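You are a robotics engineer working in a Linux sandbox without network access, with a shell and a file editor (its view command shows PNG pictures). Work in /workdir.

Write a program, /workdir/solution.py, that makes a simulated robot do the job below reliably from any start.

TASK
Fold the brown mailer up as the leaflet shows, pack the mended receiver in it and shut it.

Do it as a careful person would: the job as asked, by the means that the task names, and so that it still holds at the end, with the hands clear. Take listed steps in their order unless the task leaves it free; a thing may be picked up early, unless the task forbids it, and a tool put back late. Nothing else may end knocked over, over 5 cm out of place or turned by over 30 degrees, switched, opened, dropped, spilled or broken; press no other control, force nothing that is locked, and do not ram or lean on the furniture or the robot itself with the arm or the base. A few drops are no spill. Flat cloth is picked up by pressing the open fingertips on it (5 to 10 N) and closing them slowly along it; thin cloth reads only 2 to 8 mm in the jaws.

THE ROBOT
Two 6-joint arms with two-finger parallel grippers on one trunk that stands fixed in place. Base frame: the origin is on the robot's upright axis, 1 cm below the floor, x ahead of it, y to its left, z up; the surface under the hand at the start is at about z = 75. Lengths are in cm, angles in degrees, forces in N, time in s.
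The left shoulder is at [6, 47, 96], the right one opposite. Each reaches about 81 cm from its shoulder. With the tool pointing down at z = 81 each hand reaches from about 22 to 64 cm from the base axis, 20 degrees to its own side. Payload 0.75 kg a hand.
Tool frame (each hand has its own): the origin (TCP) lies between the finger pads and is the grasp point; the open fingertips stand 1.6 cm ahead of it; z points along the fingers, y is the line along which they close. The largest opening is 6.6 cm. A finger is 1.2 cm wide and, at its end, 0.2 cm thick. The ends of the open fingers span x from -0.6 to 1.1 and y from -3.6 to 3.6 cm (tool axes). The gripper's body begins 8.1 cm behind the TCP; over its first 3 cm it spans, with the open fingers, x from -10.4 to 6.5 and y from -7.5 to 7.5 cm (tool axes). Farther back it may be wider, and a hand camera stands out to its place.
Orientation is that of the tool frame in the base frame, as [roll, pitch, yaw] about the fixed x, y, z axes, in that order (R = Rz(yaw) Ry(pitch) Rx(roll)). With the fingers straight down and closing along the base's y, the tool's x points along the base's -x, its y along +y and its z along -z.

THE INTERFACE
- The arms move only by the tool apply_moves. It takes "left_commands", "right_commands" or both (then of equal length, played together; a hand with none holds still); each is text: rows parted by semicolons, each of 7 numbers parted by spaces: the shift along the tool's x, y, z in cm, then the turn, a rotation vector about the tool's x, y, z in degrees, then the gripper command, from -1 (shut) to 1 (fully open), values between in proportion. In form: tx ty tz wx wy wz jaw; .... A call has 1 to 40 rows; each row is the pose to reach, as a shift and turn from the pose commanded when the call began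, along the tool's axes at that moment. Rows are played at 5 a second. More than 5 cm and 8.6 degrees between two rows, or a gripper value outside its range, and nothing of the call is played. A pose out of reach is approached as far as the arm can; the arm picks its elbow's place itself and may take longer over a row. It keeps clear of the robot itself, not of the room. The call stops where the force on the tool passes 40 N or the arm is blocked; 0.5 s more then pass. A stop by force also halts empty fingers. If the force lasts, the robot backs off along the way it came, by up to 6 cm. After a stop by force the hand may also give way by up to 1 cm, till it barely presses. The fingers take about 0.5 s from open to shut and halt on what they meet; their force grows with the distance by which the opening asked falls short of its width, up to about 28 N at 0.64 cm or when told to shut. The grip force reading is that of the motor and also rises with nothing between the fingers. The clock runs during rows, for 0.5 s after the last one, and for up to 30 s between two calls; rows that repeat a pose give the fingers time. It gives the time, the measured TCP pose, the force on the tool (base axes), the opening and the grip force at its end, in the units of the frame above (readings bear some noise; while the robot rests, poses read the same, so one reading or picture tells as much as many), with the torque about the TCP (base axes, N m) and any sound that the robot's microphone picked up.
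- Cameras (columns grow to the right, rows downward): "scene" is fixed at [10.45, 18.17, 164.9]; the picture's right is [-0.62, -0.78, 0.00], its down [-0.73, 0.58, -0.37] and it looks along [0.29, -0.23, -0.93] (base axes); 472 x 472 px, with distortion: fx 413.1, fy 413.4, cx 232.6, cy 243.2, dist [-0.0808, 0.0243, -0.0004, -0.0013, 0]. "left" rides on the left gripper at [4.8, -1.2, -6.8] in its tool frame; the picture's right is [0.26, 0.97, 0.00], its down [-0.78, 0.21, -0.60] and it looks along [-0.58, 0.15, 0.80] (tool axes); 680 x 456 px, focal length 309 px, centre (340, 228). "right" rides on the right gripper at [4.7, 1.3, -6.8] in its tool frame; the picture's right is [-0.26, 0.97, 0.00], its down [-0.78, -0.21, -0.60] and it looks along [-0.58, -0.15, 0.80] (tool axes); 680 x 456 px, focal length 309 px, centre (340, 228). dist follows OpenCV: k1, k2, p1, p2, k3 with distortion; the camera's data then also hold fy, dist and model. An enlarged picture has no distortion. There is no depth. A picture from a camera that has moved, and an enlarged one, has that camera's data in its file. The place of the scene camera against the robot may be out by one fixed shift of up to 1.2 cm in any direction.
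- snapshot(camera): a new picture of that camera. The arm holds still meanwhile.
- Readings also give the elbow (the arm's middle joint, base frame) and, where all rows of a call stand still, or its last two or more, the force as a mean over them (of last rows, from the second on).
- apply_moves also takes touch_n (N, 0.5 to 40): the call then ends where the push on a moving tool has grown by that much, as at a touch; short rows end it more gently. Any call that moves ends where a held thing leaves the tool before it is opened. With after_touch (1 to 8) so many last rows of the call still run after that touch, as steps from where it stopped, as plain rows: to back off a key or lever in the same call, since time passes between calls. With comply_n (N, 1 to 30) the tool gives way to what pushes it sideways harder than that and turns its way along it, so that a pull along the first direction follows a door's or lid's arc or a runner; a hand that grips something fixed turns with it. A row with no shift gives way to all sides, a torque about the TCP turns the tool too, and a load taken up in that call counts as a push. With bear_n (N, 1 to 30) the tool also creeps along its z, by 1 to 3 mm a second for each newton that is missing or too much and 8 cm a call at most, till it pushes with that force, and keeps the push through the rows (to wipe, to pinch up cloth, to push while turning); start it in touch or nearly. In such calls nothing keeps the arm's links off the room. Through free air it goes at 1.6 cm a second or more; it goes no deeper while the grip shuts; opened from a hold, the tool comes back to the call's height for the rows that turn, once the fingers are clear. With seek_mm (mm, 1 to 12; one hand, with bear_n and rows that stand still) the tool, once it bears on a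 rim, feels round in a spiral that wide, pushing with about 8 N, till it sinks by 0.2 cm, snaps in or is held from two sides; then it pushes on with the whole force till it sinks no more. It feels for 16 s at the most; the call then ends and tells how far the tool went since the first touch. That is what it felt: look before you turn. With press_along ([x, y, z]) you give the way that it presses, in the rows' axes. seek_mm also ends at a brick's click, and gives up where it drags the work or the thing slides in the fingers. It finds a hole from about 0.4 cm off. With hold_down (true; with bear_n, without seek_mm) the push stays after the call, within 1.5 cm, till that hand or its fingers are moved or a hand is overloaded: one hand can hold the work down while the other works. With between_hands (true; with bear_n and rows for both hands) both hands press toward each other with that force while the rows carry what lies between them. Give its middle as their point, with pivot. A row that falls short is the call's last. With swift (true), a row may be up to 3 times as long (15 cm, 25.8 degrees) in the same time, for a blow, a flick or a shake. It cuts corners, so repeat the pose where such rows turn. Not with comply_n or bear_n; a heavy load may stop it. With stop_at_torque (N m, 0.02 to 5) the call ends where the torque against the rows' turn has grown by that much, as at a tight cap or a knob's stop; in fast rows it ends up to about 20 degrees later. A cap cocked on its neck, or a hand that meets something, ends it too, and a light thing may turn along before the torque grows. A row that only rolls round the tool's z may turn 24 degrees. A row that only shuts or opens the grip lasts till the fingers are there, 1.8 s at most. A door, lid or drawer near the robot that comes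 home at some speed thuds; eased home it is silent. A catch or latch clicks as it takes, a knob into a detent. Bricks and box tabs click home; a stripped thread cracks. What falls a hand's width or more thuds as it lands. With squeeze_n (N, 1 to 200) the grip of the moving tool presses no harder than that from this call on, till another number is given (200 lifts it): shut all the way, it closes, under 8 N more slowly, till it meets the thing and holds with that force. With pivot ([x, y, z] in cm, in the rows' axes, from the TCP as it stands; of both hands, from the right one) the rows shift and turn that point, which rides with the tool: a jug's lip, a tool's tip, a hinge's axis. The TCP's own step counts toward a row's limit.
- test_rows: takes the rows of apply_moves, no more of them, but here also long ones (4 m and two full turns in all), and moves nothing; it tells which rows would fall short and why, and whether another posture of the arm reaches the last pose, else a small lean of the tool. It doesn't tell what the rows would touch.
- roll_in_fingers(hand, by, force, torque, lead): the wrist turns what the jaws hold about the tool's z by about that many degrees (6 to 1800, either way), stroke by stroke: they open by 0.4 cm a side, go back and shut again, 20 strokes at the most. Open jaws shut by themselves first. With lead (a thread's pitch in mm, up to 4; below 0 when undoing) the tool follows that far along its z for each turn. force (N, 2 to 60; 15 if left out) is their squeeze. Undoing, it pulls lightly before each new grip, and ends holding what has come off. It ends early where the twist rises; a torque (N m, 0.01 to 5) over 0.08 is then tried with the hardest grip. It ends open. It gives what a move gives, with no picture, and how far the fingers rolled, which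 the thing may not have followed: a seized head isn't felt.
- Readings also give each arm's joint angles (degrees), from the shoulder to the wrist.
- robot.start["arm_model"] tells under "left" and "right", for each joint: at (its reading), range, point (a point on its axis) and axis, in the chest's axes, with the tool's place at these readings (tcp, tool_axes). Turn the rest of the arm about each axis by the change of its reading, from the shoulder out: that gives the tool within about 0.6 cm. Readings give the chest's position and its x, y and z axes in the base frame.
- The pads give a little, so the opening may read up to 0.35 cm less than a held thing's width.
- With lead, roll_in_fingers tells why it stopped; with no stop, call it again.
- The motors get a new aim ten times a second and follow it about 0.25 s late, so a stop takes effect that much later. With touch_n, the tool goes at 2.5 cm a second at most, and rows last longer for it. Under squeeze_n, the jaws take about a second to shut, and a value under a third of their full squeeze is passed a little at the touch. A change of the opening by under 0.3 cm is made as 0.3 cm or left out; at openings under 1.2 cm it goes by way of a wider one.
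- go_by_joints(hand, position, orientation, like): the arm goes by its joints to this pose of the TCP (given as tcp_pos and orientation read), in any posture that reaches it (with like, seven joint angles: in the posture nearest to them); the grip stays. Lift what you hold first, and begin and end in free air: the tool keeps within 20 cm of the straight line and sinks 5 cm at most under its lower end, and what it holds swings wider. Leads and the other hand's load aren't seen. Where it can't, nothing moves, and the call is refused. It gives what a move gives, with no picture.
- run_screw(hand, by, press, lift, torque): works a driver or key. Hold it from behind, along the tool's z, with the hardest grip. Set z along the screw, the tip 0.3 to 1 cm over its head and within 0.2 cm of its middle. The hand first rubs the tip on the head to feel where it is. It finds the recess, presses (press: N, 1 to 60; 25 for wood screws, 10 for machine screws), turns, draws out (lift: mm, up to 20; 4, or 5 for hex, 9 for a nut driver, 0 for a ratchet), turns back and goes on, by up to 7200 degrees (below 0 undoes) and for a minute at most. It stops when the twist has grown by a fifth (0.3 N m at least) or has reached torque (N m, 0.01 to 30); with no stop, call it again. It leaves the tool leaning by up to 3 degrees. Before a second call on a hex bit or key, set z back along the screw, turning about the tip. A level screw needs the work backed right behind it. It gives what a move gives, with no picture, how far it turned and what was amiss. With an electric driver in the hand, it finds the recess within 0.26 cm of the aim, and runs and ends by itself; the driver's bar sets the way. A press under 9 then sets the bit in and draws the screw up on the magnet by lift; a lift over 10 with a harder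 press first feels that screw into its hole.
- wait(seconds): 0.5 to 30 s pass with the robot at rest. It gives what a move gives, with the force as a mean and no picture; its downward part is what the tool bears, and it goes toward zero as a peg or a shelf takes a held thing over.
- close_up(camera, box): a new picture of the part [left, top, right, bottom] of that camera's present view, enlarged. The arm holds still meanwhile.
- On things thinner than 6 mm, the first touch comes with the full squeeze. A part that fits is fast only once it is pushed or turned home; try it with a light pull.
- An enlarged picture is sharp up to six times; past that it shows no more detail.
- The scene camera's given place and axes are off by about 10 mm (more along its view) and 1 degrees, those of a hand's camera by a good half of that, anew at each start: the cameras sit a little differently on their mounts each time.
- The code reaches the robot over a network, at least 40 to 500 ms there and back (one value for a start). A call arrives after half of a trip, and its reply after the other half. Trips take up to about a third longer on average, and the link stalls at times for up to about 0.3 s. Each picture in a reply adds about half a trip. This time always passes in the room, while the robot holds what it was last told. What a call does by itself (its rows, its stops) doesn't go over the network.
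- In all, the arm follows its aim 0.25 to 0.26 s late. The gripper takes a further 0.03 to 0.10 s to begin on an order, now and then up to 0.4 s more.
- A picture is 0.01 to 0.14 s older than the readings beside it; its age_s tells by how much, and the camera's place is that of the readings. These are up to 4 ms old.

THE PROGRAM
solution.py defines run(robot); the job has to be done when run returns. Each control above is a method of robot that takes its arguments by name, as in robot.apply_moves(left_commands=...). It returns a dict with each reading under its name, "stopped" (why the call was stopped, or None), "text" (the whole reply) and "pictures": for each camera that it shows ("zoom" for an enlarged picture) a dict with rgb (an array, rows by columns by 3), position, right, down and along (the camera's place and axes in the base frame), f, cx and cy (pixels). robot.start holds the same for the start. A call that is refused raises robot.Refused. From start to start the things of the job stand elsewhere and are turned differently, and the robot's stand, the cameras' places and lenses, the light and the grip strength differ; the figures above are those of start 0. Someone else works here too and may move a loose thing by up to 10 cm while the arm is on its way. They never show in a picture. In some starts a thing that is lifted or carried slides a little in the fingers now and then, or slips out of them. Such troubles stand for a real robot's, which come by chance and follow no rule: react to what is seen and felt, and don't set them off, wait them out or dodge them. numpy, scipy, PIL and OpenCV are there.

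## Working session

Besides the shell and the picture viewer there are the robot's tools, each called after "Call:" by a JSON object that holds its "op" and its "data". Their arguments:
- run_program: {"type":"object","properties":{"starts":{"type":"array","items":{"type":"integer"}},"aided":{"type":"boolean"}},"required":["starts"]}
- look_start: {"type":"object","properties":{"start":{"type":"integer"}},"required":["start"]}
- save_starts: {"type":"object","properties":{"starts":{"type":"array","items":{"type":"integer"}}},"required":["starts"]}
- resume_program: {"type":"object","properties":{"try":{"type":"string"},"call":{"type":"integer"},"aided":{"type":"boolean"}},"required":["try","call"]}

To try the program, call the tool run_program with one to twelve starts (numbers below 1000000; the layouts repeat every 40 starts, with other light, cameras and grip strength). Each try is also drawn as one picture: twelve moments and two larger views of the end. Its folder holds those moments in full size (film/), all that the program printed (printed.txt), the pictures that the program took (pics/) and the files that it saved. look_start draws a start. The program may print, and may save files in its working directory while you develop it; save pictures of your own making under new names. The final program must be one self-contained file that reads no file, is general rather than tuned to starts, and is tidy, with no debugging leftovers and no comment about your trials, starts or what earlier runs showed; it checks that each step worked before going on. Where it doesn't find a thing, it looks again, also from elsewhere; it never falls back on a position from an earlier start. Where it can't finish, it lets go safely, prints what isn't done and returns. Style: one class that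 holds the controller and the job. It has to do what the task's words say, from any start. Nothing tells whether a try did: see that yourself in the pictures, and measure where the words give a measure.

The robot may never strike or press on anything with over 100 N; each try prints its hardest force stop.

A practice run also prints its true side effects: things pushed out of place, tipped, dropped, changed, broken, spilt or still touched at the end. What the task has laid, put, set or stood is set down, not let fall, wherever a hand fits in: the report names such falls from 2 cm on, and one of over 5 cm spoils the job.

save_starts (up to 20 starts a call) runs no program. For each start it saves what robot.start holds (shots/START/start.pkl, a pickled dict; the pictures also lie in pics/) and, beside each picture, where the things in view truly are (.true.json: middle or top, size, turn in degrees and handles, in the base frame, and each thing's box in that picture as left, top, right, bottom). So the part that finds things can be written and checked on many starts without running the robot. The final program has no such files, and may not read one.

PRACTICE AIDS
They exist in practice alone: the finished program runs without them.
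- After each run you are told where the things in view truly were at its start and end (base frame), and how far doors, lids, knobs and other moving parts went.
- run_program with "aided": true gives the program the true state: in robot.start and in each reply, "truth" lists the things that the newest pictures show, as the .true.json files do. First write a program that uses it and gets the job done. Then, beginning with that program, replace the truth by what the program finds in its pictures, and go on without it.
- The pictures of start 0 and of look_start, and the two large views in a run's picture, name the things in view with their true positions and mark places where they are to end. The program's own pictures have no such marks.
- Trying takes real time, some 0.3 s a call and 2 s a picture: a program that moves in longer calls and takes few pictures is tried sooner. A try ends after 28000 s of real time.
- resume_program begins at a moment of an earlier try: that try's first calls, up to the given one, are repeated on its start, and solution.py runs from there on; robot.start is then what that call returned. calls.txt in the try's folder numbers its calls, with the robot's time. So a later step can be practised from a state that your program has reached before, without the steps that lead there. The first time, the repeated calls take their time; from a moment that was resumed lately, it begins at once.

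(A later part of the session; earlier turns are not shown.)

```bash
cd /workdir && wc -l src/*.py && cat src/1_head.py
```

```text
  458 src/1_head.py
  448 src/2_vision.py
  670 src/3_job.py
 1576 total
"""Folds the brown mailer, packs the mended receiver in it and shuts it.

Lengths are in cm, angles in degrees, forces in N. The work is planned in the mailer's own
frame: its origin lies on the table under the middle of the base panel, u runs to the right,
v toward the lid and z up. A hand's place is the point midway between its fingertips.
"""
import contextlib
import functools
import itertools
import re

import cv2
import numpy as np
from scipy.ndimage import map_coordinates
from scipy.optimize import least_squares
from scipy.spatial.transform import Rotation

U, V, Z = np.eye(3)
HANDS = ('left', 'right')
SIDE = {'left': -1, 'right': 1}
OTHER = {'left': 'right', 'right': 'left'}

# The gripper, in tool axes.
OPEN = 6.6
TIP = np.array([0.28, 0, 1.6])
WRIST = 19.97  # behind the TCP
FINGER_OUTLINE = np.array([[1.427, 4.804, -1.51], [0.776, 3.514, 1.6], [0.776, 3.3, 1.6],
                           [-0.204, 3.3, 1.6], [-1.27, 3.582, -1.51]])

# The soft joints: sag and give in degrees per N m, the lag from friction in degrees.
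SAG = np.array([0, 0.16, 0.12, 0.7, 0.7, 0])
GIVE = np.degrees(1 / np.array([43, 265, 227, 78, 37, 10.4]))
LAG = np.array([0.15, 0.3, 0.25, 0.17, 0.2, 0.17])
LAG_PER_TORQUE = np.array([0, 0.08, 0.09, 0, 0, 0])
SHOULDERS = {'left': np.array([6, 47, 96.0]), 'right': np.array([6, -47, 96.0])}
TRUNK_FRONT = 18

SQUARE = -90  # the mailer's yaw when its lid points straight away from the robot
CARD = 0.3
RECEIVER = np.array([4.4, 6.8, 2.4])
GRIP_HEIGHT = 1.65
LID_HINGE = np.array([0, 5.15, 5.46])
LID_LENGTH = 9.94
# The folds of a side wall's outer panel, top and inner panel, from flat to latched.
SIDE_WALL_SHAPES = ((0, 0, 0), (18, 0, 0), (35, 0, 0), (40, 15, 15), (40, 30, 35), (47, 52, 64), (65, 60, 70),
                    (90, 82, 98))
# Out from the blank's middle, toward the lid and up; then the hand's lean out, forward and its spin.
CALIBRATION_POSES = ((15, 0, 6, 55, 10, -90), (14, -3, 8, 35, 0, -90), (10, -4, 10, 0, -10, -90),
                     (12, -4, 16, 0, 0, -60), (13, 0, 6, 30, 0, 0), (14, 11, 10, 20, 25, 0),
                     (12, 14, 14, 0, 0, 70), (11, 10, 12, 0, -15, 90), (14, 4, 10, 10, 0, 0), (19, -1, 18, -5, 0, 0))
ATTEMPTS = 6


def vec(*values):
    return np.array(values, float)


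def unit(vector):
    return np.asarray(vector, float) / np.linalg.norm(vector)


def turn(axis, angle):
    return cv2.Rodrigues(unit(axis) * np.radians(angle))[0]


def radial(outward, angle):
    """The direction of a flap that pointed outward and has been raised by the angle."""
    return np.cos(np.radians(angle)) * outward + np.sin(np.radians(angle)) * Z


def tool_axes(along, closing):
    z = unit(along)
    y = unit(closing - z * (closing @ z))
    return np.column_stack([np.cross(y, z), y, z])


def lean(hand, out, forward=0, spin=0):
    """Tool axes with the wrist leaning out to its own side and forward toward the lid.

    At spin 0 the jaws close along v and the camera is on the hand's own side; at -90 they
    close along u and the camera is on the robot's side.
    """
    side = SIDE[hand]
    along = -vec(side * np.tan(np.radians(out)), np.tan(np.radians(forward)), 1)
    return tool_axes(along, turn(Z, side * spin) @ (-side * V))


def crease_moment(length, angle):
    """The moment in N cm that bends a crease of that length onward."""
    return length * np.interp(angle, (0, 10, 30, 55, 140), (0, 0.96, 1.22, 0.79, 0.88))


def way(at=None, axes=None, gap=None, finger=0, force=None, rows=1):
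    """A waypoint; what is left out stays as it was. With a finger (+1, -1), at is its tip."""
    if finger:
        at = at - axes[:, 1] * finger * gap / 2
    if force is not None:
        force = force * np.ones(3)
    return {'pose': (at, axes, gap, force), 'rows': rows}


def blank_panels():
    """The flat blank: name -> (parent, a point on the hinge, the hinge's axis, outline)."""
    def across(half):
        return half + [(-u, v) for u, v in half[::-1] if u]

    def along(half):
        return half + [(u, -v) for u, v in half[::-1]]

    ear = [(7.99, 5.45), (12.25, 5.45), (12.68, 5.9), (12.68, 8.65), (10.2, 10.1), (7.99, 10.25)]
    wing = [(7.21, 10.65), (7.9, 10.8), (8.6, 11.15), (9.25, 11.65), (10.15, 12.65), (11, 13.95),
            (11.57, 15), (11.57, 18.25), (7.21, 19.85)]
    front = [(0, -9.35), (0.55, -9.5), (0.95, -9.9), (1.12, -10.45), (8, -10.45), (8, -5.15)]
    tuck = [(6.75, 20.4), (6.75, 22.95), (6.58, 23.8), (6.1, 24.5), (5.39, 24.98), (4.5, 25.15)]
    panels = {
        'base': (None, 0 * V, U, across([(8.32, -5.15), (8.32, 5.15)])),
        'front': ('base', -5.15 * V, -U, across(front)),
        'back': ('base', 5.15 * V, U, across([(8, 5.15), (8, 10.46)])),
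        'lid': ('back', 10.46 * V, U, across([(7.25, 10.46), (7.25, 20.4)])),
        'tuck': ('lid', 20.4 * V, U, across(tuck)),
    }
    for hand, side in SIDE.items():
        for name, parent, hinge, outline in (
                ('front ear', 'front', 7.99, [(u, -v) for u, v in ear[::-1]]),
                ('back ear', 'back', 7.99, ear),
                ('wing', 'lid', 7.21, wing),
                ('outer', 'base', 8.32, along([(8.32, -5.15), (8.85, -5.32), (13.63, -5.32)])),
                ('top', f'{hand} outer', 13.63, along([(13.63, -4.9), (14.31, -4.87)])),
                ('inner', f'{hand} top', 14.31,
                 along([(14.31, -4.87), (19.33, -4.57), (19.33, -1.15), (19.63, -0.8)]))):
            panels[f'{hand} {name}'] = (parent, side * hinge * U, -side * V,
                                        [(side * u, v) for u, v in outline][::side])
    return {name: (parent, hinge + CARD / 2 * Z, axis, np.array([(u, v, 0.0) for u, v in outline]))
            for name, (parent, hinge, axis, outline) in panels.items()}


PANELS = blank_panels()


class MailerPacker:
    """The arms' controller, the cameras and the job."""

    def __init__(self, robot):
        self.robot = robot
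        self.troubles = (RuntimeError, robot.Refused)
        self.reading = robot.start
        self.origin, self.yaw = vec(35, 0, 74.5), SQUARE
        self.folds = dict.fromkeys(PANELS, 0.0)
        self.leaflet = vec(np.inf, 0)      # the line of its foot: x at y = 0, and slope
        self.table_side = vec(-np.inf, 0)  # where the neighbouring table begins: y at x = 0, and slope
        self.arm_errors = {hand: np.zeros(18) for hand in HANDS}
        self.mounts = {hand: self.nominal_mount(hand) for hand in HANDS}
        self.table_colour = {}
        self.command, self.aim, self.lag, self.loaded_joints = {}, {}, {}, {}
        self.adrift = {}         # whether a hand's commanded pose is only roughly known
        self.receiver = None     # its x, y and yaw in the base frame, as last seen
        self.holder = None       # the hand that holds the mailer
        self.carrying = False    # whether the right hand holds the receiver
        self.clicked = False
        self.latch_proofs = dict.fromkeys(HANDS, 0)
        self.fresh_views = {}
        self.sample_blank()

    # ---------------------------------------------------------------- the arms' model

    @staticmethod
    def forward(hand, joints):
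        """The TCP, the tool's axes, and a point on and the axis of each joint."""
        side = SIDE[hand]
        shoulder = SHOULDERS[hand]
        frames = [np.eye(3)]
        local = (side * Z, V, V, side * Z, V, side * Z)
        for axis, angle in zip(local, joints):
            frames.append(frames[-1] @ turn(axis, angle))
        elbow = shoulder + frames[2] @ vec(5.955, 0, 30)
        wrist = elbow + 30 * frames[3][:, 2]
        return (wrist + WRIST * frames[6][:, 2], frames[6],
                np.array([shoulder, shoulder, elbow, wrist, wrist, wrist]),
                np.array([frame @ axis for frame, axis in zip(frames, local)]))

    @staticmethod
    def inverse(hand, tcp, axes):
        """The joint angles for a pose; toward one that is too far the arm stretches out."""
        side = SIDE[hand]
        wrist = tcp - WRIST * axes[:, 2] - SHOULDERS[hand]
        upper, offset = np.hypot(30, 5.955), np.arctan2(5.955, 30)
        cosine = np.clip((wrist @ wrist - upper ** 2 - 900) / (60 * upper), -1, 0.995)
        bend = np.arccos(cosine)
        pan, lift, elbow = np.degrees([
            np.arctan2(wrist[1], wrist[0]),
            np.arctan2(np.hypot(*wrist[:2]), wrist[2]) - offset
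            - np.arctan2(30 * np.sin(bend), upper + 30 * cosine),
            bend + offset])
        rest = (turn(Z, pan) @ turn(V, lift + elbow)).T @ axes
        twist, nod, roll = np.degrees([np.arctan2(rest[1, 2], rest[0, 2]),
                                       np.arccos(np.clip(rest[2, 2], -1, 1)),
                                       np.arctan2(rest[2, 1], -rest[2, 0])])
        return vec(side * pan, lift, elbow, side * twist, nod, side * roll)

    def statics(self, hand, joints):
        """The Jacobian at the TCP, and the torque of the arm's weight about each joint (N m)."""
        tcp, axes, points, joint_axes = self.forward(hand, joints)
        _, shoulder, elbow, wrist = points[:4]
        centres = np.array([shoulder, shoulder + 0.69 * (elbow - shoulder),
                            elbow + 0.45 * (wrist - elbow), elbow + 0.86 * (wrist - elbow),
                            wrist + axes @ vec(0, 0, 4.7), wrist + axes @ vec(-1.5, 0, 10.5)])
        carried = np.triu(np.ones((6, 6))) * vec(0, 0.79, 0.32, 0.41, 0.12, 0.6)
        levers = carried @ centres - carried.sum(1)[:, None] * points
        weight = 0.0981 * (levers[:, 0] * joint_axes[:, 1] - levers[:, 1] * joint_axes[:, 0])
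        return np.vstack([np.cross(joint_axes, tcp - points).T, joint_axes.T]), weight

    @staticmethod
    def with_errors(errors, tcp, axes, jacobian, weight):
        """Applies an arm's errors: joint offsets, tool shift, tool turn, bending under weight."""
        change = jacobian @ np.radians(errors[:6] + errors[12:] * weight)
        axes = cv2.Rodrigues(change[3:])[0] @ axes
        return tcp + change[:3] + axes @ errors[6:9], axes @ cv2.Rodrigues(np.radians(errors[9:12]))[0]

    def true_pose(self, hand, tcp, axes):
        """Where the tool truly is when the motors read this pose."""
        statics = self.statics(hand, self.inverse(hand, tcp, axes))
        return self.with_errors(self.arm_errors[hand], tcp, axes, *statics)

    def joints_for(self, hand, at, axes):
        """The motor angles that truly bring the fingertips to a pose in the mailer's frame."""
        goal_axes = self.rotation() @ axes
        goal = self.to_base(at) - goal_axes @ TIP
        tcp, axes = goal, goal_axes
        for _ in range(2):
            true_tcp, true_axes = self.true_pose(hand, tcp, axes)
            tcp, axes = tcp + goal - true_tcp, goal_axes @ true_axes.T @ axes
        return self.inverse(hand, tcp, axes)

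    def read_pose(self, hand):
        axes = Rotation.from_euler('xyz', self.reading[f'{hand}_orientation'], degrees=True)
        return vec(*self.reading[f'{hand}_tcp_pos']), axes.as_matrix()

    def fingertips(self, hand):
        """The hand's true pose in the mailer's frame."""
        tcp, axes = self.true_pose(hand, *self.read_pose(hand))
        return self.to_mailer(tcp + axes @ TIP), self.rotation().T @ axes

    def gap(self, hand):
        return self.reading[f'{hand}_finger_gap']

    @staticmethod
    def hand_parts(hand, gap):
        """The corners of fingers, rail, camera, bracket and wrist, from the fingertips."""
        def block(xs, ys, zs):
            return np.array([(x, y, z) for x in xs for y in ys for z in zs], float) - TIP

        finger = np.vstack([block((-0.2, 0.78), (0, 0.21), (1.6,)),
                            block((-2, 1.85), (0.46, 2.3), (-3.6,)),
                            block((-2.65, 2.7), (0.6, 2.6), (-5, -7.6))]) + gap / 2 * V
        lens = 1.4 * SIDE[hand]
        return [finger, finger * vec(1, -1, 1),
                block((-3.2, 2), (-7.5, 7.5), (-8.1, -10.8)),
                block((4.2, 6.5), (lens - 1.1, lens + 1.1), (-7, -9.4)),
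                block((-11, -5.5), (-2.4, 2.4), (-10.5, -15)),
                block((-3, 3), (-3, 3), (-10.8, -22))]

    def room_for(self, hand, at, axes, gap):
        """Roughly how many cm a pose in the base frame keeps from joint stops and fixed things."""
        _, lift, _, twist, nod, roll = self.inverse(hand, at - axes @ TIP, axes)
        stretch = np.linalg.norm(at - axes @ (TIP + WRIST * Z) - SHOULDERS[hand])
        x, y, z = (np.vstack(self.hand_parts(hand, gap)) @ axes.T + at - self.origin[2] * Z).T
        return min((70 - lift) / 2, 59.5 - stretch, (172 - abs(twist)) / 5, (nod - 9) / 3,
                   (172 - abs(roll)) / 5,
                   np.maximum(x - TRUNK_FRONT, z - 15).min(),
                   (self.leaflet_x(y) + 0.27 * z - x).min(),
                   np.maximum(y - self.side_y(x) + 4, z - 8).min())

    # ---------------------------------------------------------------- the mailer's frame

    def rotation(self):
        return turn(Z, self.yaw)

    def to_base(self, points):
        return points @ self.rotation().T + self.origin

    def to_mailer(self, points):
        return (points - self.origin) @ self.rotation()

    def squared(self):
        """Turns what is meant square to the robot into the mailer's frame."""
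        return turn(Z, SQUARE - self.yaw)

    def leaflet_x(self, y):
        return self.leaflet[0] + self.leaflet[1] * y

    def side_y(self, x):
        return self.table_side[0] + self.table_side[1] * x

    def reframe(self, x, y, yaw):
        """Puts the mailer's frame elsewhere; the hands' aims stay where they are in the room."""
        places = {hand: self.to_base(aim[0]) for hand, aim in self.aim.items()}
        change = turn(Z, self.yaw - yaw)
        self.origin, self.yaw = vec(x, y, self.origin[2]), yaw
        for hand, (_, axes, gap, force) in self.aim.items():
            self.aim[hand] = (self.to_mailer(places[hand]), change @ axes, gap, change @ force)

    # ---------------------------------------------------------------- moving

    def call(self, control, **arguments):
        reply = getattr(self.robot, control)(**arguments)
        if 'left_tcp_pos' in reply:
            self.reading = reply
        self.clicked |= bool(re.search(r'heard:.*click', reply['text']))
        return reply

    def set_command(self, hand, tcp, axes):
        """Rows count from the commanded pose, which a stop changes: this makes it known again."""
        angles = Rotation.from_matrix(axes).as_euler('xyz', degrees=True)
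        self.adrift[hand] = True
        with contextlib.suppress(self.robot.Refused):
            reply = self.call('go_by_joints', hand=hand, position=tcp.tolist(), orientation=angles.tolist())
            self.adrift[hand] = bool(reply['stopped'])
        self.command[hand] = self.read_pose(hand) if self.adrift[hand] else (tcp, axes)

    def take_over(self):
        """Goes on from wherever the hands are."""
        for hand in HANDS:
            self.set_command(hand, *self.read_pose(hand))
            self.aim[hand] = (*self.fingertips(hand), min(self.gap(hand), OPEN), np.zeros(3))
            self.lag[hand] = np.zeros(6)
            self.loaded_joints[hand] = self.inverse(hand, *self.read_pose(hand))

    def play(self, rows, **options):
        """Plays each hand's rows of (TCP, axes, gap) in the base frame; tells a row that fell short."""
        count, done = len(next(iter(rows.values()))), 0
        self.fresh_views = {}
        while done < count:
            commands = {}
            for hand, poses in rows.items():
                start, frame = self.command[hand]
                numbers = [(*(tcp - start) @ frame,
                            *Rotation.from_matrix(frame.T @ axes).as_rotvec(degrees=True),
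                            np.clip(2 * gap / OPEN - 1, -1, 1))
                           for tcp, axes, gap in poses[done:done + 40]]
                commands[f'{hand}_commands'] = ';'.join(
                    ' '.join(f'{number:.4f}' for number in row) for row in numbers)
            reply = self.call('apply_moves', **commands, **options)
            stopped = reply['stopped'] or ''
            # Card that snaps between the fingers is reported like a loss of the held thing.
            card_snapped = 'left the tool' in stopped and not self.carrying
            if stopped and not card_snapped:
                self.take_over()
                raise RuntimeError(stopped)
            cut = re.search(r'row (\d+)', stopped) or re.search(r'out of reach.*?row (\d+)', reply['text'])
            done = min(count, done + (int(cut[1]) if cut else 40))
            self.command.update({hand: poses[done - 1][:2] for hand, poses in rows.items()})
            if card_snapped:
                for hand in HANDS:
                    self.set_command(hand, *self.command[hand])
            elif cut:
                self.adrift.update(dict.fromkeys(rows, True))
                return done
        return None

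    def interpolate(self, ways, step, swing):
        """Cuts the hands' waypoints into rows of (place, axes, gap, force), easing in at the end."""
        rows = {hand: [] for hand in ways}
        starts = {hand: self.aim[hand] for hand in ways}
        legs = max(map(len, ways.values()))
        for leg in range(legs):
            ends, turns, count, longest = {}, {}, 1, 0
            for hand, points in ways.items():
                point, start = points[min(leg, len(points) - 1)], starts[hand]
                end = ends[hand] = [old if new is None else new for old, new in zip(start, point['pose'])]
                turns[hand] = Rotation.from_matrix(start[1].T @ end[1]).as_rotvec()
                longest = max(longest, np.linalg.norm(end[0] - start[0]))
                count = max(count, point['rows'], longest / step, abs(end[2] - start[2]) / 1.65,
                            np.degrees(np.linalg.norm(turns[hand])) / swing,
                            np.linalg.norm(end[3] - start[3]) / 3)
            count = int(np.ceil(count - 1e-6))
            easing = count - vec(0.45, 0.2, 0.07) if leg == legs - 1 and longest > 0.9 * count else []
            for share in np.r_[1:count, easing, count] / count:
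                for hand in ways:
                    at, _, gap, force = (old + (new - old) * share
                                         for old, new in zip(starts[hand], ends[hand]))
                    axes = starts[hand][1] @ cv2.Rodrigues(turns[hand] * share)[0]
                    rows[hand].append((at, axes, gap, force))
            starts = ends
        return rows

    def compensate(self, hand, at, axes, gap, force, reversal):
        """The command that makes the soft arm reach a pose and push there with the force."""
        joints = self.joints_for(hand, at, axes)
        jacobian, weight = self.statics(hand, joints)
        wrench = np.r_[self.rotation() @ force, self.rotation() @ np.cross(axes @ TIP, force)] / 100
        loaded = joints + GIVE * (jacobian.T @ wrench)
        change = np.clip((loaded - self.loaded_joints[hand]) / 0.05, -reversal, reversal)
        self.lag[hand] = np.clip(self.lag[hand] + change, -1, 1)
        self.loaded_joints[hand] = loaded
        lag = self.lag[hand] * (LAG + LAG_PER_TORQUE * abs(weight))
        return (*self.forward(hand, loaded - SAG * weight + lag)[:2], gap)

    def move_both(self, ways, step=1.5, swing=5.5, dwell=1, resting=None, **options):
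        """Takes the hands through their waypoints, by at most step cm and swing degrees a row."""
        rows = self.interpolate(ways, step, swing)
        reversal = 0.7 if step >= 2 or swing > 6 else 2
        commands = {hand: [self.compensate(hand, *row, reversal * (hand != resting))
                           for row in poses + poses[-1:] * dwell] for hand, poses in rows.items()}
        short = self.play(commands, **options)
        self.aim.update({hand: poses[:short][-1] for hand, poses in rows.items()})
        if short:
            raise RuntimeError('a pose was out of reach')

    def move(self, hand, *points, **options):
        """Moves one hand; if the other holds the mailer down, it braces against the push."""
        other = OTHER[hand]
        bearing = self.aim[other][3][2]
        ways = {hand: points}
        if bearing < -5:
            pushes = [point['pose'][3] for point in points]
            ways[other] = [way() if push is None else way(force=vec(*-0.8 * push[:2], bearing))
                           for push in pushes]
        self.move_both(ways, resting=other, **options)

    def travel(self, points):
        """Takes hands briskly to a waypoint each, turning them the way round that their wrists can go."""
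        ways = {}
        for hand, point in points.items():
            (start, before, *_), (at, axes, gap, _) = self.aim[hand], point['pose']
            pan, *_, roll = self.joints_for(hand, at, axes) - self.joints_for(hand, start, before)
            spin = SIDE[hand] * (pan - roll) * (max(before[2, 2], axes[2, 2]) < -0.9)
            halfway = Rotation.from_matrix([turn(Z, spin / 2) @ before, turn(Z, -spin / 2) @ axes]).mean()
            inward = self.to_mailer(SHOULDERS[hand]) - (start + at) / 2 + halfway.apply(TIP + WRIST * Z)
            pull = max(0, np.linalg.norm(inward) - 58) * unit(inward * (1, 1, 0))
            ways[hand] = [way((start + at) / 2 + pull, halfway.as_matrix(), gap), point]
        self.move_both(ways, step=2.8, swing=7.3, dwell=3)
        for hand in points:
            if self.adrift[hand]:
                self.set_command(hand, *self.command[hand])

    def backed_off(self, hand, distance):
        at, axes = self.aim[hand][:2]
        return way(at - distance * axes[:, 2])

    def viewpoint(self, hand, x, y, height, *angles):
        """A waypoint for the open hand over a place in the base frame, or as near as it has room."""
        axes = turn(Z, SQUARE) @ lean(hand, *angles)
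        for place in np.linspace((x, y), (34, -22 * SIDE[hand]), 25):
            at = vec(*place, self.origin[2] + height)
            if self.room_for(hand, at, axes, OPEN) > 1:
                break
        return way(self.to_mailer(at), self.rotation().T @ axes, OPEN, force=0)

    def go_to_viewpoints(self, points):
        if any(np.linalg.norm(point['pose'][0] - self.aim[hand][0]) > 1.5 or abs(
                point['pose'][1] - self.aim[hand][1]).max() > 0.1 for hand, point in points.items()):
            self.travel(points)

    def stand_by(self, *hands):
        """Takes free hands to where their cameras overlook the mailer from the sides."""
        x, y, _ = self.origin
        self.go_to_viewpoints({hand: self.viewpoint(hand, max(x - 1, 33), y - 19 * SIDE[hand], 18, -5)
                               for hand in hands})
```

```bash
cd /workdir && sed -n 1,420p src/3_job.py
```

```text
    # ---------------------------------------------------------------- getting ready

    def overview(self, x=34):
        """Pictures of the whole table, with the arms out of the scene camera's way."""
        views = []
        for spin in (-90, 0):
            self.go_to_viewpoints({hand: self.viewpoint(hand, x, 3 - 30 * side, 27, 0, 0, spin)
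                                   for hand, side in SIDE.items()})
            views += [self.snapshot(hand) for hand in HANDS]
        return views + [self.snapshot('scene')]

    def calibrate(self, x, lift, poses):
        """Measures the flat blank and the arms' errors from pictures taken all round it."""
        views = []
        for u, v, height, *angles in poses:
            self.go_to_viewpoints({hand: self.viewpoint(hand, x + v, self.origin[1] - side * u, height + lift, *angles)
                                   for hand, side in SIDE.items()})
            views += [self.snapshot(hand) for hand in HANDS]
        self.fit_arms(views)
        return views if self.fit_arms(views) else []

    def survey(self):
        """Finds the blank and the bounds of the table, and calibrates cameras and arms."""
        views = self.overview()
        if not self.find_blank(views) and not self.find_blank(views + self.overview(42)):
            return False
        for hand in HANDS:
            self.fit_mount(hand, [view for view in views if view['camera'] == hand])
        self.note_table_colour(views)
        near = self.calibrate(35, 7, CALIBRATION_POSES[2:8])
        if near:
            self.note_table_colour(views + near)
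            self.survey_table(views[:-1] + near)
            for hand in HANDS:
                self.fit_mount(hand, [view for view in views + near if view['camera'] == hand])
        return bool(near)

    def farthest_x(self, y, yaw):
        """How far from the robot the flat blank may lie without touching the leaflet."""
        x, across, _ = (self.rim[0] @ turn(Z, yaw).T).T
        return (self.leaflet_x(y + across) - x).min() - 1.3

    def working_y(self, room=32):
        """Where the mailer's middle leaves the right hand that much room up to the next table."""
        return max(self.side_y(35) + room, 4)

    def lay_out_blank(self):
        """Slides the blank to where a hand fits between it and the trunk, turning it if need be."""
        y = max(self.working_y(29), 7)
        yaw = next((yaw for yaw in range(SQUARE, SQUARE - 45, -5) if self.farthest_x(y, yaw)
                    > np.interp(SQUARE - yaw, (0, 15, 45), (37, 36.7, 33.5))), SQUARE - 45)
        goal = vec(min(self.farthest_x(y, yaw), 38.5), y, yaw)
        self.stand_by(*HANDS)
        self.look()
        start = vec(*self.origin[:2], self.yaw)
        if all(abs(goal - start) < (0.7, 1.5, 4)):
            return bool(self.calibrate(min(self.origin[0] + 2, 38), 0, CALIBRATION_POSES))
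        stations = [(min(x, self.farthest_x(y, yaw)), y, yaw) for x, y, yaw in np.linspace(start, goal, 7)]
        tracks = {}
        for hand, side in SIDE.items():
            options = [[vec(x, y, self.origin[2]) + turn(Z, yaw) @ vec(side * u, v, CARD)
                        for x, y, yaw in [start] + stations[1:]]
                       for u, v in ((12, 0), (11, 3), (7, 4), (6.5, 9), (6, 14))]
            axes = turn(Z, SQUARE) @ lean(hand, 30, 5)
            track = max(options, key=lambda track: min(1.5, *(self.room_for(hand, at, axes, 0) for at in track)))
            tracks[hand] = self.to_mailer(np.array(track))
        self.move_both({hand: [way(track[0] + 7 * Z, self.squared() @ lean(hand, 30, 5), 0), way(track[0] + Z)]
                        for hand, track in tracks.items()}, step=3)
        self.move_both({hand: [way(track[0]), way(force=-8 * Z)] for hand, track in tracks.items()}, step=0.3)
        self.move_both({hand: [way(at, force=2.5 * unit(at - before) - 8 * Z) for before, at in zip(track, track[1:])]
                        for hand, track in tracks.items()}, step=0.8)
        for _ in range(3):
            lags = {hand: (tracks[hand][-1] - self.fingertips(hand)[0]) * (1, 1, 0) for hand in HANDS}
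            if max(map(np.linalg.norm, lags.values())) > 0.4:
                self.move_both({hand: [way(self.aim[hand][0] + lag)] for hand, lag in lags.items()}, step=0.3)
        ends = {hand: vec(*self.fingertips(hand)[0][:2], CARD) for hand in HANDS}
        self.move_both({hand: [way(at, force=-5 * Z), way(force=0), way(at + 1.5 * Z, rows=2), way(at + 7 * Z)]
                        for hand, at in ends.items()})
        self.reframe(*goal)
        return False

    # ---------------------------------------------------------------- handling the receiver

    def find_receiver(self, *places):
        """Looks for the receiver near the given places, then all over the table."""
        places += tuple((x, self.side_y(x) + across) for across in (12, 27, 42) for x in (42, 34, 50))
        for x, y in places:
            self.go_to_viewpoints({'right': self.viewpoint('right', max(x - 12, 27), y, 24, 0, 0, -90)})
            seen = self.spot_receiver(self.snapshot('right'))
            if seen:
                return seen
        raise RuntimeError('the receiver is nowhere to be seen')

    def receiver_grip(self, x, y, yaw, slants):
        """The roomiest grip across the receiver's width: place, axes and slant along its length."""
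        grips = []
        for flip, slant, out in itertools.product((0, 180), slants, (0, -7, 7)):
            axes = turn(Z, yaw + flip) @ lean('right', out, slant, 90)
            at = vec(x, y, self.origin[2] + GRIP_HEIGHT) + axes[:, 2]
            room = min(2, *(self.room_for('right', at + height * Z, axes, OPEN) for height in (0, 7)))
            merit = room - abs(out) / 7 + axes[0, 0] / 5
            grips.append((merit, self.to_mailer(at), self.rotation().T @ axes, slant, room))
        return max(grips, key=lambda grip: grip[0])[1:]

    def draw_receiver_near(self, x, y):
        """Slides the receiver with the fingertips toward where it is easy to grip."""
        hand, at = 'right', self.to_mailer(vec(x, y, self.origin[2] + RECEIVER[2]))
        pull = 7 * unit(self.to_mailer(vec(42, self.side_y(42) + 7, self.origin[2] + RECEIVER[2])) - at)
        axes = self.squared() @ (lean(hand, 30, -30, -45) if x > 34 else lean(hand, -10, 15))
        self.travel({hand: way(at + 5 * Z, axes, 2)})
        self.move(hand, way(at), way(force=-4 * Z), way(at + pull), way(force=0), way(at + pull + 6 * Z), step=0.8)

    def pick_receiver(self, seen, slants):
        """Closes in on the receiver, looking again on the way, grips it and tells the slant."""
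        hand = 'right'
        for height in (9, 4, 4, 4):
            at, axes, slant, room = self.receiver_grip(*seen, slants)
            if room < -0.6:
                self.draw_receiver_near(*seen[:2])
                raise RuntimeError('the receiver lay where it could not be gripped')
            self.travel({hand: way(at + height * Z, axes, OPEN)})
            before, seen = seen, self.spot_receiver(self.snapshot(hand))
            if not seen:
                raise RuntimeError('the receiver is no longer where it was')
            dx, dy, twist = np.subtract(seen, before)
            if height < 5 and np.hypot(dx, dy) < 0.3 and abs((twist + 90) % 180 - 90) < 5:
                break
        self.move(hand, way(at), step=0.8)
        self.move(hand, way(gap=0), dwell=5, squeeze_n=14)
        self.receiver, self.carrying = seen, True
        self.check_grip()
        return slant

    def check_grip(self):
        if abs(self.gap('right') - RECEIVER[0]) > 0.5:
            self.carrying = False
            raise RuntimeError('the receiver is not in the fingers')

    def set_receiver_down(self, at):
        self.check_grip()
        self.move('right', way(at), way(force=-3 * Z), step=0.8)
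        self.carrying = False
        self.move('right', way(gap=5.8, force=0, rows=3), self.backed_off('right', 8), squeeze_n=200)

    def put_receiver_back(self):
        """Sets the receiver down where it was picked up."""
        self.check_grip()
        start, axes, *_ = self.aim['right']
        at = self.to_mailer(vec(*self.receiver[:2], self.origin[2] + GRIP_HEIGHT)) + axes[:, 2]
        if np.hypot(*start[:2]) < 14:
            self.move('right', way(vec(*start[:2], 9)), way(vec(17, -3, 9)))
        self.move('right', way(at + 1.5 * Z))
        self.set_receiver_down(at)

    def park_receiver(self):
        """Puts the receiver in the table's far right corner, out of the way of the folding."""
        hand = 'right'
        y = self.side_y(55) + 5.5
        x = min(self.leaflet_x(y) - 2, 56)
        self.receiver = self.find_receiver()
        if np.hypot(self.receiver[0] - x, self.receiver[1] - y) < 2.5:
            return True
        slant = self.pick_receiver(self.receiver, (-19, 19))
        at, axes, *_ = self.receiver_grip(x, y, SQUARE - 5, (slant,))
        turning_place = self.to_mailer(vec(37, y + 1, self.origin[2] + at[2] + 1.5))
        self.move(hand, way(self.aim[hand][0] + 1.5 * Z), way(turning_place), step=2.5, dwell=0)
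        self.travel({hand: way(turning_place, axes)})
        self.move(hand, way(at + 1.5 * Z), step=2.5)
        self.set_receiver_down(at)
        self.travel({hand: self.viewpoint(hand, x - 14, y, 21, 0)})
        return False

    def pack_receiver(self):
        hand = 'right'
        self.stand_by(*HANDS)
        self.look()
        if self.receiver_inside():
            return True
        self.pick_receiver(self.find_receiver(self.receiver[:2]), (-19,))
        axes = lean(hand, 0, -19, 90)
        start, at = self.aim[hand][0], vec(0, 0.1, CARD + GRIP_HEIGHT) + axes[:, 2]
        self.move(hand, way(start + 1.5 * Z))
        self.travel({hand: way(vec(22, start[1] - 4, 2.2), axes)})
        self.move(hand, way(vec(22, -3, 2.2)), way(vec(17, -3, 2.5)), way(vec(15, -2.5, 8)),
                  way(at - 7 * axes[:, 2]), step=2.5)
        self.set_receiver_down(at)
        self.move(hand, way(vec(19, -4, 13)), step=2.5)
        return False

    def receiver_inside(self):
        self.move('right', way(vec(9, -2.5, 13), lean('right', -8, -8)), step=3, dwell=2)
        seen = self.spot_receiver(self.snapshot('right'))
        self.stand_by('right')
        return bool(seen) and all(abs(self.to_mailer(vec(*seen[:2], 0))[:2]) < (6, 4))

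    # ---------------------------------------------------------------- holding the mailer

    def hold_down(self, hand, u, v, axes, force, gap=OPEN):
        """Presses the card on the table with the fingertips."""
        at = vec(u, v, 0.4)
        self.move(hand, way(at + Z - 7 * axes[:, 2], axes, gap), way(at + 0.7 * Z), step=3)
        self.move(hand, way(at), way(force=-force * Z), step=0.3)
        self.holder = hand

    def hold_front(self, hand, force=8, u=3.2, height=2.4, out=31):
        """Pinches the front wall, sets it upright and presses the mailer down by it."""
        if self.holder == hand:
            return
        self.release()
        self.look('front')
        off_trunk = np.clip(6 * (32.5 - self.origin[0]), 0, 10)
        side, axes = SIDE[hand], turn(U, -off_trunk) @ lean(hand, out)
        at = vec(side * u, -5.3 + height * np.radians(off_trunk), height)
        stray = np.radians(self.folds['front'] - 90 - off_trunk)
        entry, gap = at + 1.5 * stray * V, min(3.3 + 6 * abs(stray), OPEN)
        self.move(hand, way(vec(15 * side, -5.3, 11), axes, gap), way(entry - 7 * axes[:, 2]), step=3)
        self.move(hand, way(entry), step=1)
        self.move(hand, way(at, gap=0, rows=5), way(force=-force * Z), dwell=2)
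        self.holder, self.folds['front'] = hand, 90 + off_trunk
        if self.gap(hand) < CARD / 3:
            raise RuntimeError('the front wall is not in the fingers')

    def release(self):
        """Takes the holding hand off the mailer."""
        hand, self.holder = self.holder, None
        if hand:
            self.move(hand, way(force=0), way(gap=3.6, rows=3),
                      self.backed_off(hand, 8), step=2)
            self.withdraw(hand)

    def withdraw(self, hand):
        """Takes a hand that is clear of the card out sideways, and up to stand by."""
        u, v, height = self.aim[hand][0]
        self.move(hand, way(vec(SIDE[hand] * max(abs(u), 18), min(v, 6), max(height, 11))), step=3, dwell=0)
        self.stand_by(hand)

    def carry(self, x, y):
        """Slides the mailer by its front wall to a place square to the robot."""
        at, axes, _, force = self.aim[self.holder]
        if np.hypot(x - self.origin[0], y - self.origin[1]) > 0.8 or abs(self.yaw - SQUARE) > 4:
            self.move(self.holder, way(force=0))
            self.reframe(x, y, SQUARE)
            self.move(self.holder, way(at, axes), way(force=force), swing=4)

    # ---------------------------------------------------------------- front and back wall

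    @staticmethod
    def front_edge(angle, tilt, depth=0, push=0, lift=0, clear=0, out=0):
        """The front wall's edge lies on the inner face of the left hand's near finger, depth above its tip."""
        axes, along, normal = lean('left', out, tilt), radial(-V, angle), radial(-V, angle + 90)
        inward = axes[:, 2] if axes[:, 2] @ normal < 0 and angle < 130 else -along
        return way(vec(-2.2, -5.15, 0.15) + (5.3 + clear) * along - 0.15 * normal + depth * inward, axes,
                   np.interp(angle, (45, 90), (OPEN, 4.6)), -1, lift * normal - push * along)

    def crack_front_wall(self):
        """Pressed against the edge, a fingertip lifts the wall by friction until it stays ajar."""
        hand, edge = 'left', functools.partial(self.front_edge, out=16)
        self.hold_down('right', -0.3, 3.5, self.squared() @ lean('right', 43), 16, 2.5)
        self.look()
        self.move(hand, edge(0, -10, -4, clear=0.2), edge(0, -10, -1, clear=0.3), step=3)
        self.move(hand, edge(0, -10, clear=0.4), way(force=-2 * Z), edge(0, -10, 0, 10, -2), step=0.3)
        self.move(hand, *(edge(a, tilt, 0, 10, 3.8) for a, tilt in ((10, -10), (25, -7), (40, -3))), step=0.2, swing=3)
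        self.move(hand, edge(26, -8, push=1), edge(20, -10, clear=0.8), edge(20, -10, -5, clear=0.8), step=0.8)

    def bend_front_wall(self):
        """Hooks a finger under the wall's edge and bends it far over, so that it springs back upright."""
        hand, edge = 'left', self.front_edge
        self.hold_down('right', 3, 2.9, self.squared() @ lean('right', 42), 16, 2.5)
        self.look()
        self.move(hand, edge(0, -8, -8, clear=-0.3), edge(0, -16, -0.3, clear=0.4), step=2)
        self.move(hand, *(edge(a, -16, 0.8, force, force) for a, force in ((14, 0), (30, 3.4), (45, 2.8))), step=0.3)
        self.move(hand, *(edge(a, -15, np.interp(a, (60, 100), (0.8, 1.1)), 2, 2.3, 0, np.interp(a, (75, 120), (0, 25)))
                          for a in (65, 90, 115, 135, 150)), step=0.4)
        self.call('wait', seconds=8)
        self.move(hand, *(edge(a, -15, 1.1, 0, max(0, a - 80) / 25, 0, 25) for a in (135, 120, 105, 90, 68)), step=0.8)
        self.move(hand, way(self.aim[hand][0] + 5 * Z))
        self.folds.update({'left front ear': -18, 'right front ear': -18})  # the side flaps bend them back

    def fold_front_wall(self):
        self.stand_by(*HANDS)
        self.look('front')
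        if self.folds['front'] > 72:
            return True
        if self.folds['front'] < 9:
            self.crack_front_wall()
        else:
            self.bend_front_wall()
        self.withdraw('left')
        self.release()
        return False

    @staticmethod
    def under_lid(hand, angle, u=6.2, effort=0.0, inward=0.0):
        """The lower finger lies behind the lid, which stands in line with the back wall."""
        side, along, normal = SIDE[hand], radial(V, angle), radial(V, angle + 90)
        axes = (turn(U, np.interp(angle, (0, 75, 115), (0, 62, 75)))
                @ turn(Z, -side * np.interp(angle, (25, 60), (8, 0)))
                @ lean(hand, np.interp(angle, (5, 30), (61, 72)), 0, -90))
        return way(vec(side * u, 5.15, 0.15) + 9.3 * along - 0.25 * normal, axes,
                   np.interp(angle, (25, 50), (OPEN, 3.3)), -side,
                   effort * crease_moment(16, angle) / 9.3 * (normal - inward * along))

    @staticmethod
    def behind_lid(hand, angle, u=5.5, effort=0.0):
        """The shut fingertips bear on the back of the lid, in line with the back wall."""
        along, normal, radius = radial(V, angle), radial(V, angle + 90), np.interp(angle, (60, 150), (9.5, 8.5))
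        axes = lean(hand, np.interp(angle, (45, 90, 150), (66, 62, 45)), np.interp(angle, (45, 80, 140), (30, 35, 0)))
        return way(vec(SIDE[hand] * u, 5.15, 0.15) + radius * along - 0.35 * normal, axes, 0,
                   force=np.clip(effort, 0, 1) * crease_moment(16, angle) / radius * (normal - 0.5 * along))

    def crack_back_wall(self):
        """Lifts the blank by its front wall, slips a finger under the lid and starts the crease."""
        hand, holder = 'left', 'right'
        y = self.working_y()
        self.hold_front(hand if self.yaw < SQUARE - 15 else holder, force=2)
        self.carry(min(self.farthest_x(y, SQUARE), 38), y)
        self.hold_front(holder, force=2)
        self.look()
        self.move(hand, way(vec(-20, 10, 10), lean(hand, 61, 0, -90)), self.under_lid(hand, 5, 13.5), step=2.5)
        at, axes = self.aim[holder][:2]
        tilt = turn(U, -14)
        self.move(holder, way(25.15 * V + tilt @ (at - 25.15 * V), tilt @ axes, force=0))
        self.move(hand, self.under_lid(hand, 5), step=0.8)
        self.move(holder, way(at, axes))
        self.release()
        self.look('front', 'back', cameras=(holder,))
        self.hold_down(holder, 1.5, -0.3, turn(Z, -20) @ lean(holder, 30), 14, 2.5)
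        self.move(hand, *(self.under_lid(hand, a, effort=1) for a in (20, 35, 50, 65, 77)), step=0.8)
        self.move(hand, *(self.under_lid(hand, a) for a in (65, 45, 25)), self.under_lid(hand, 25, 17))
        self.withdraw(hand)
        self.release()

    def fold_back_wall(self):
        hand = 'left'
        self.look('back', 'front', 'lid')
        angle = self.folds['back']
        if angle > 81:
            return True
        if angle < 20:
            self.crack_back_wall()
            return False
        self.hold_down('right', 15, 0, lean('right', 35), 15)
        self.look()
        if angle < 48:
            self.move(hand, way(vec(-20, 8, 11), lean(hand, 61, 0, -90)), self.under_lid(hand, angle - 12, 17), step=2.5)
            self.move(hand, self.under_lid(hand, angle - 12), step=1)
            self.move(hand, *(self.under_lid(hand, a, effort=min(1, (a - 35) / 45), inward=0.5)
                              for a in (40, 55, 70, 85, 100, 112)), step=0.8)
            self.move(hand, *(self.under_lid(hand, a) for a in (90, 70, 45)), self.under_lid(hand, 45, 15))
            angle = 53
        self.move(hand, self.behind_lid(hand, angle - 13, 17), self.behind_lid(hand, angle - 13))
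        self.move(hand, *(self.behind_lid(hand, a, effort=(a - angle) / 55) for a in np.linspace(angle, 158, 8)),
                  step=0.8)
        self.call('wait', seconds=15)
        self.move(hand, *(self.behind_lid(hand, a, effort=(a - 80) / 55) for a in (135, 120, 105, 90, 68)),
                  self.behind_lid(hand, 68, 17), step=1.2)
        self.withdraw(hand)
        self.release()
        self.folds.update({'left back ear': -14, 'right back ear': -14})
        return False

    def erect_back_wall(self, hand):
        self.move(hand, self.behind_lid(hand, 66, 17), self.behind_lid(hand, 66), step=2.5)
        self.move(hand, self.behind_lid(hand, 85), self.behind_lid(hand, 102), step=0.8, dwell=3)
        self.move(hand, self.behind_lid(hand, 76), self.behind_lid(hand, 76, 17))

    # ---------------------------------------------------------------- ears and side walls

    def sweep_ear(self, hand, end, start, angle):
        """Sweeps an ear in with the shut fingertips; end is 1 at the back wall, -1 at the front."""
        side = SIDE[hand]

        def behind(a, effort=0, back=0):
            along, normal = (turn(Z, -side * end * b) @ (side * U) for b in (a, a + 90))
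            radius = np.interp(a, (0, 60, 120), (3.5, 3.4, 3.6))
            axes = (lean(hand, 50, np.interp(a, (0, 45, 110), (19, 10, -25)), np.interp(a, (0, 60), (-83, -95)))
                    if end > 0 else self.squared() @ lean(hand, 50, np.interp(a, (0, 60, 160), (-24, -8, 6)), -90))
            away = 0.8 * (along if a < 0 else side * U) + 0.6 * Z
            hinge = vec(side * 7.99, end * np.interp(a, (0, 40, 100, 160), (5.2, 5.1, 5.3, 5.4)),
                        np.interp(a, (0, 35, 90, 150), (1, 1.25, 2, 1.6)))
            clear = np.interp(a, (0, 50, 90, 160), (0.6, 0.45, 0.3, 0.6))
            return way(hinge + radius * along - clear * normal + back * away, axes, 0,
                       force=effort * crease_moment(4.8, a) / radius * normal)

        self.move(hand, behind(20, back=10), behind(start, back=3), behind(start), step=2)
        self.move(hand, *(behind(a, 1) for a in np.linspace(0, angle, 11)), step=0.5)
        self.call('wait', seconds=3)
        self.move(hand, *(behind(a) for a in (130, 110, 85, 65)), behind(65, back=9), step=1)

    def fold_ear(self, hand, wall):
        """The hand needs room up to the trunk for a front ear, and up to the leaflet for a back ear."""
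        name, y = f'{hand} {wall} ear', self.working_y()
        self.hold_front(OTHER[hand])
        self.carry(39 if wall == 'front' else np.clip(self.leaflet_x(y) - 23.5, 35, 36.4), y)
        self.look('back', 'lid', f'{hand} back ear', f'{hand} front ear')
        if self.folds[name] > 68:
            return True
        if wall == 'front':
            self.sweep_ear(hand, -1, min(self.folds[name], 0) - 13, 138)
        else:
            self.sweep_ear(hand, 1, min(self.folds[name], 0) - 16, 150)
        self.stand_by(hand)
        return False

    @staticmethod
    def astride(hand, inner, outer, forward=0, force=0):
        """The fingertips at two places, each given by its distance out from the middle and its height."""
        (out, height), (across, rise) = np.add(outer, inner) / 2, np.subtract(outer, inner)
        axes = turn(U, -forward) @ lean(hand, np.degrees(np.arctan2(-rise, across)), 0, -90)
        return way(vec(SIDE[hand] * out, -2, height), axes, np.hypot(across, rise), force=force)

    def raise_side_wall(self, hand):
        """Gets under the side flap while the holder tips the box, and bends it over the ears."""
        side, holder = SIDE[hand], OTHER[hand]

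        def behind(hinge, angle, radius, out, gap, push):
            along, normal = radial(side * U, angle), radial(side * U, angle + 90)
            return way(vec(side * 8.31, -2, hinge) + radius * along - 0.25 * normal,
                       lean(hand, out, 0, -90), gap, side, push * normal)
```

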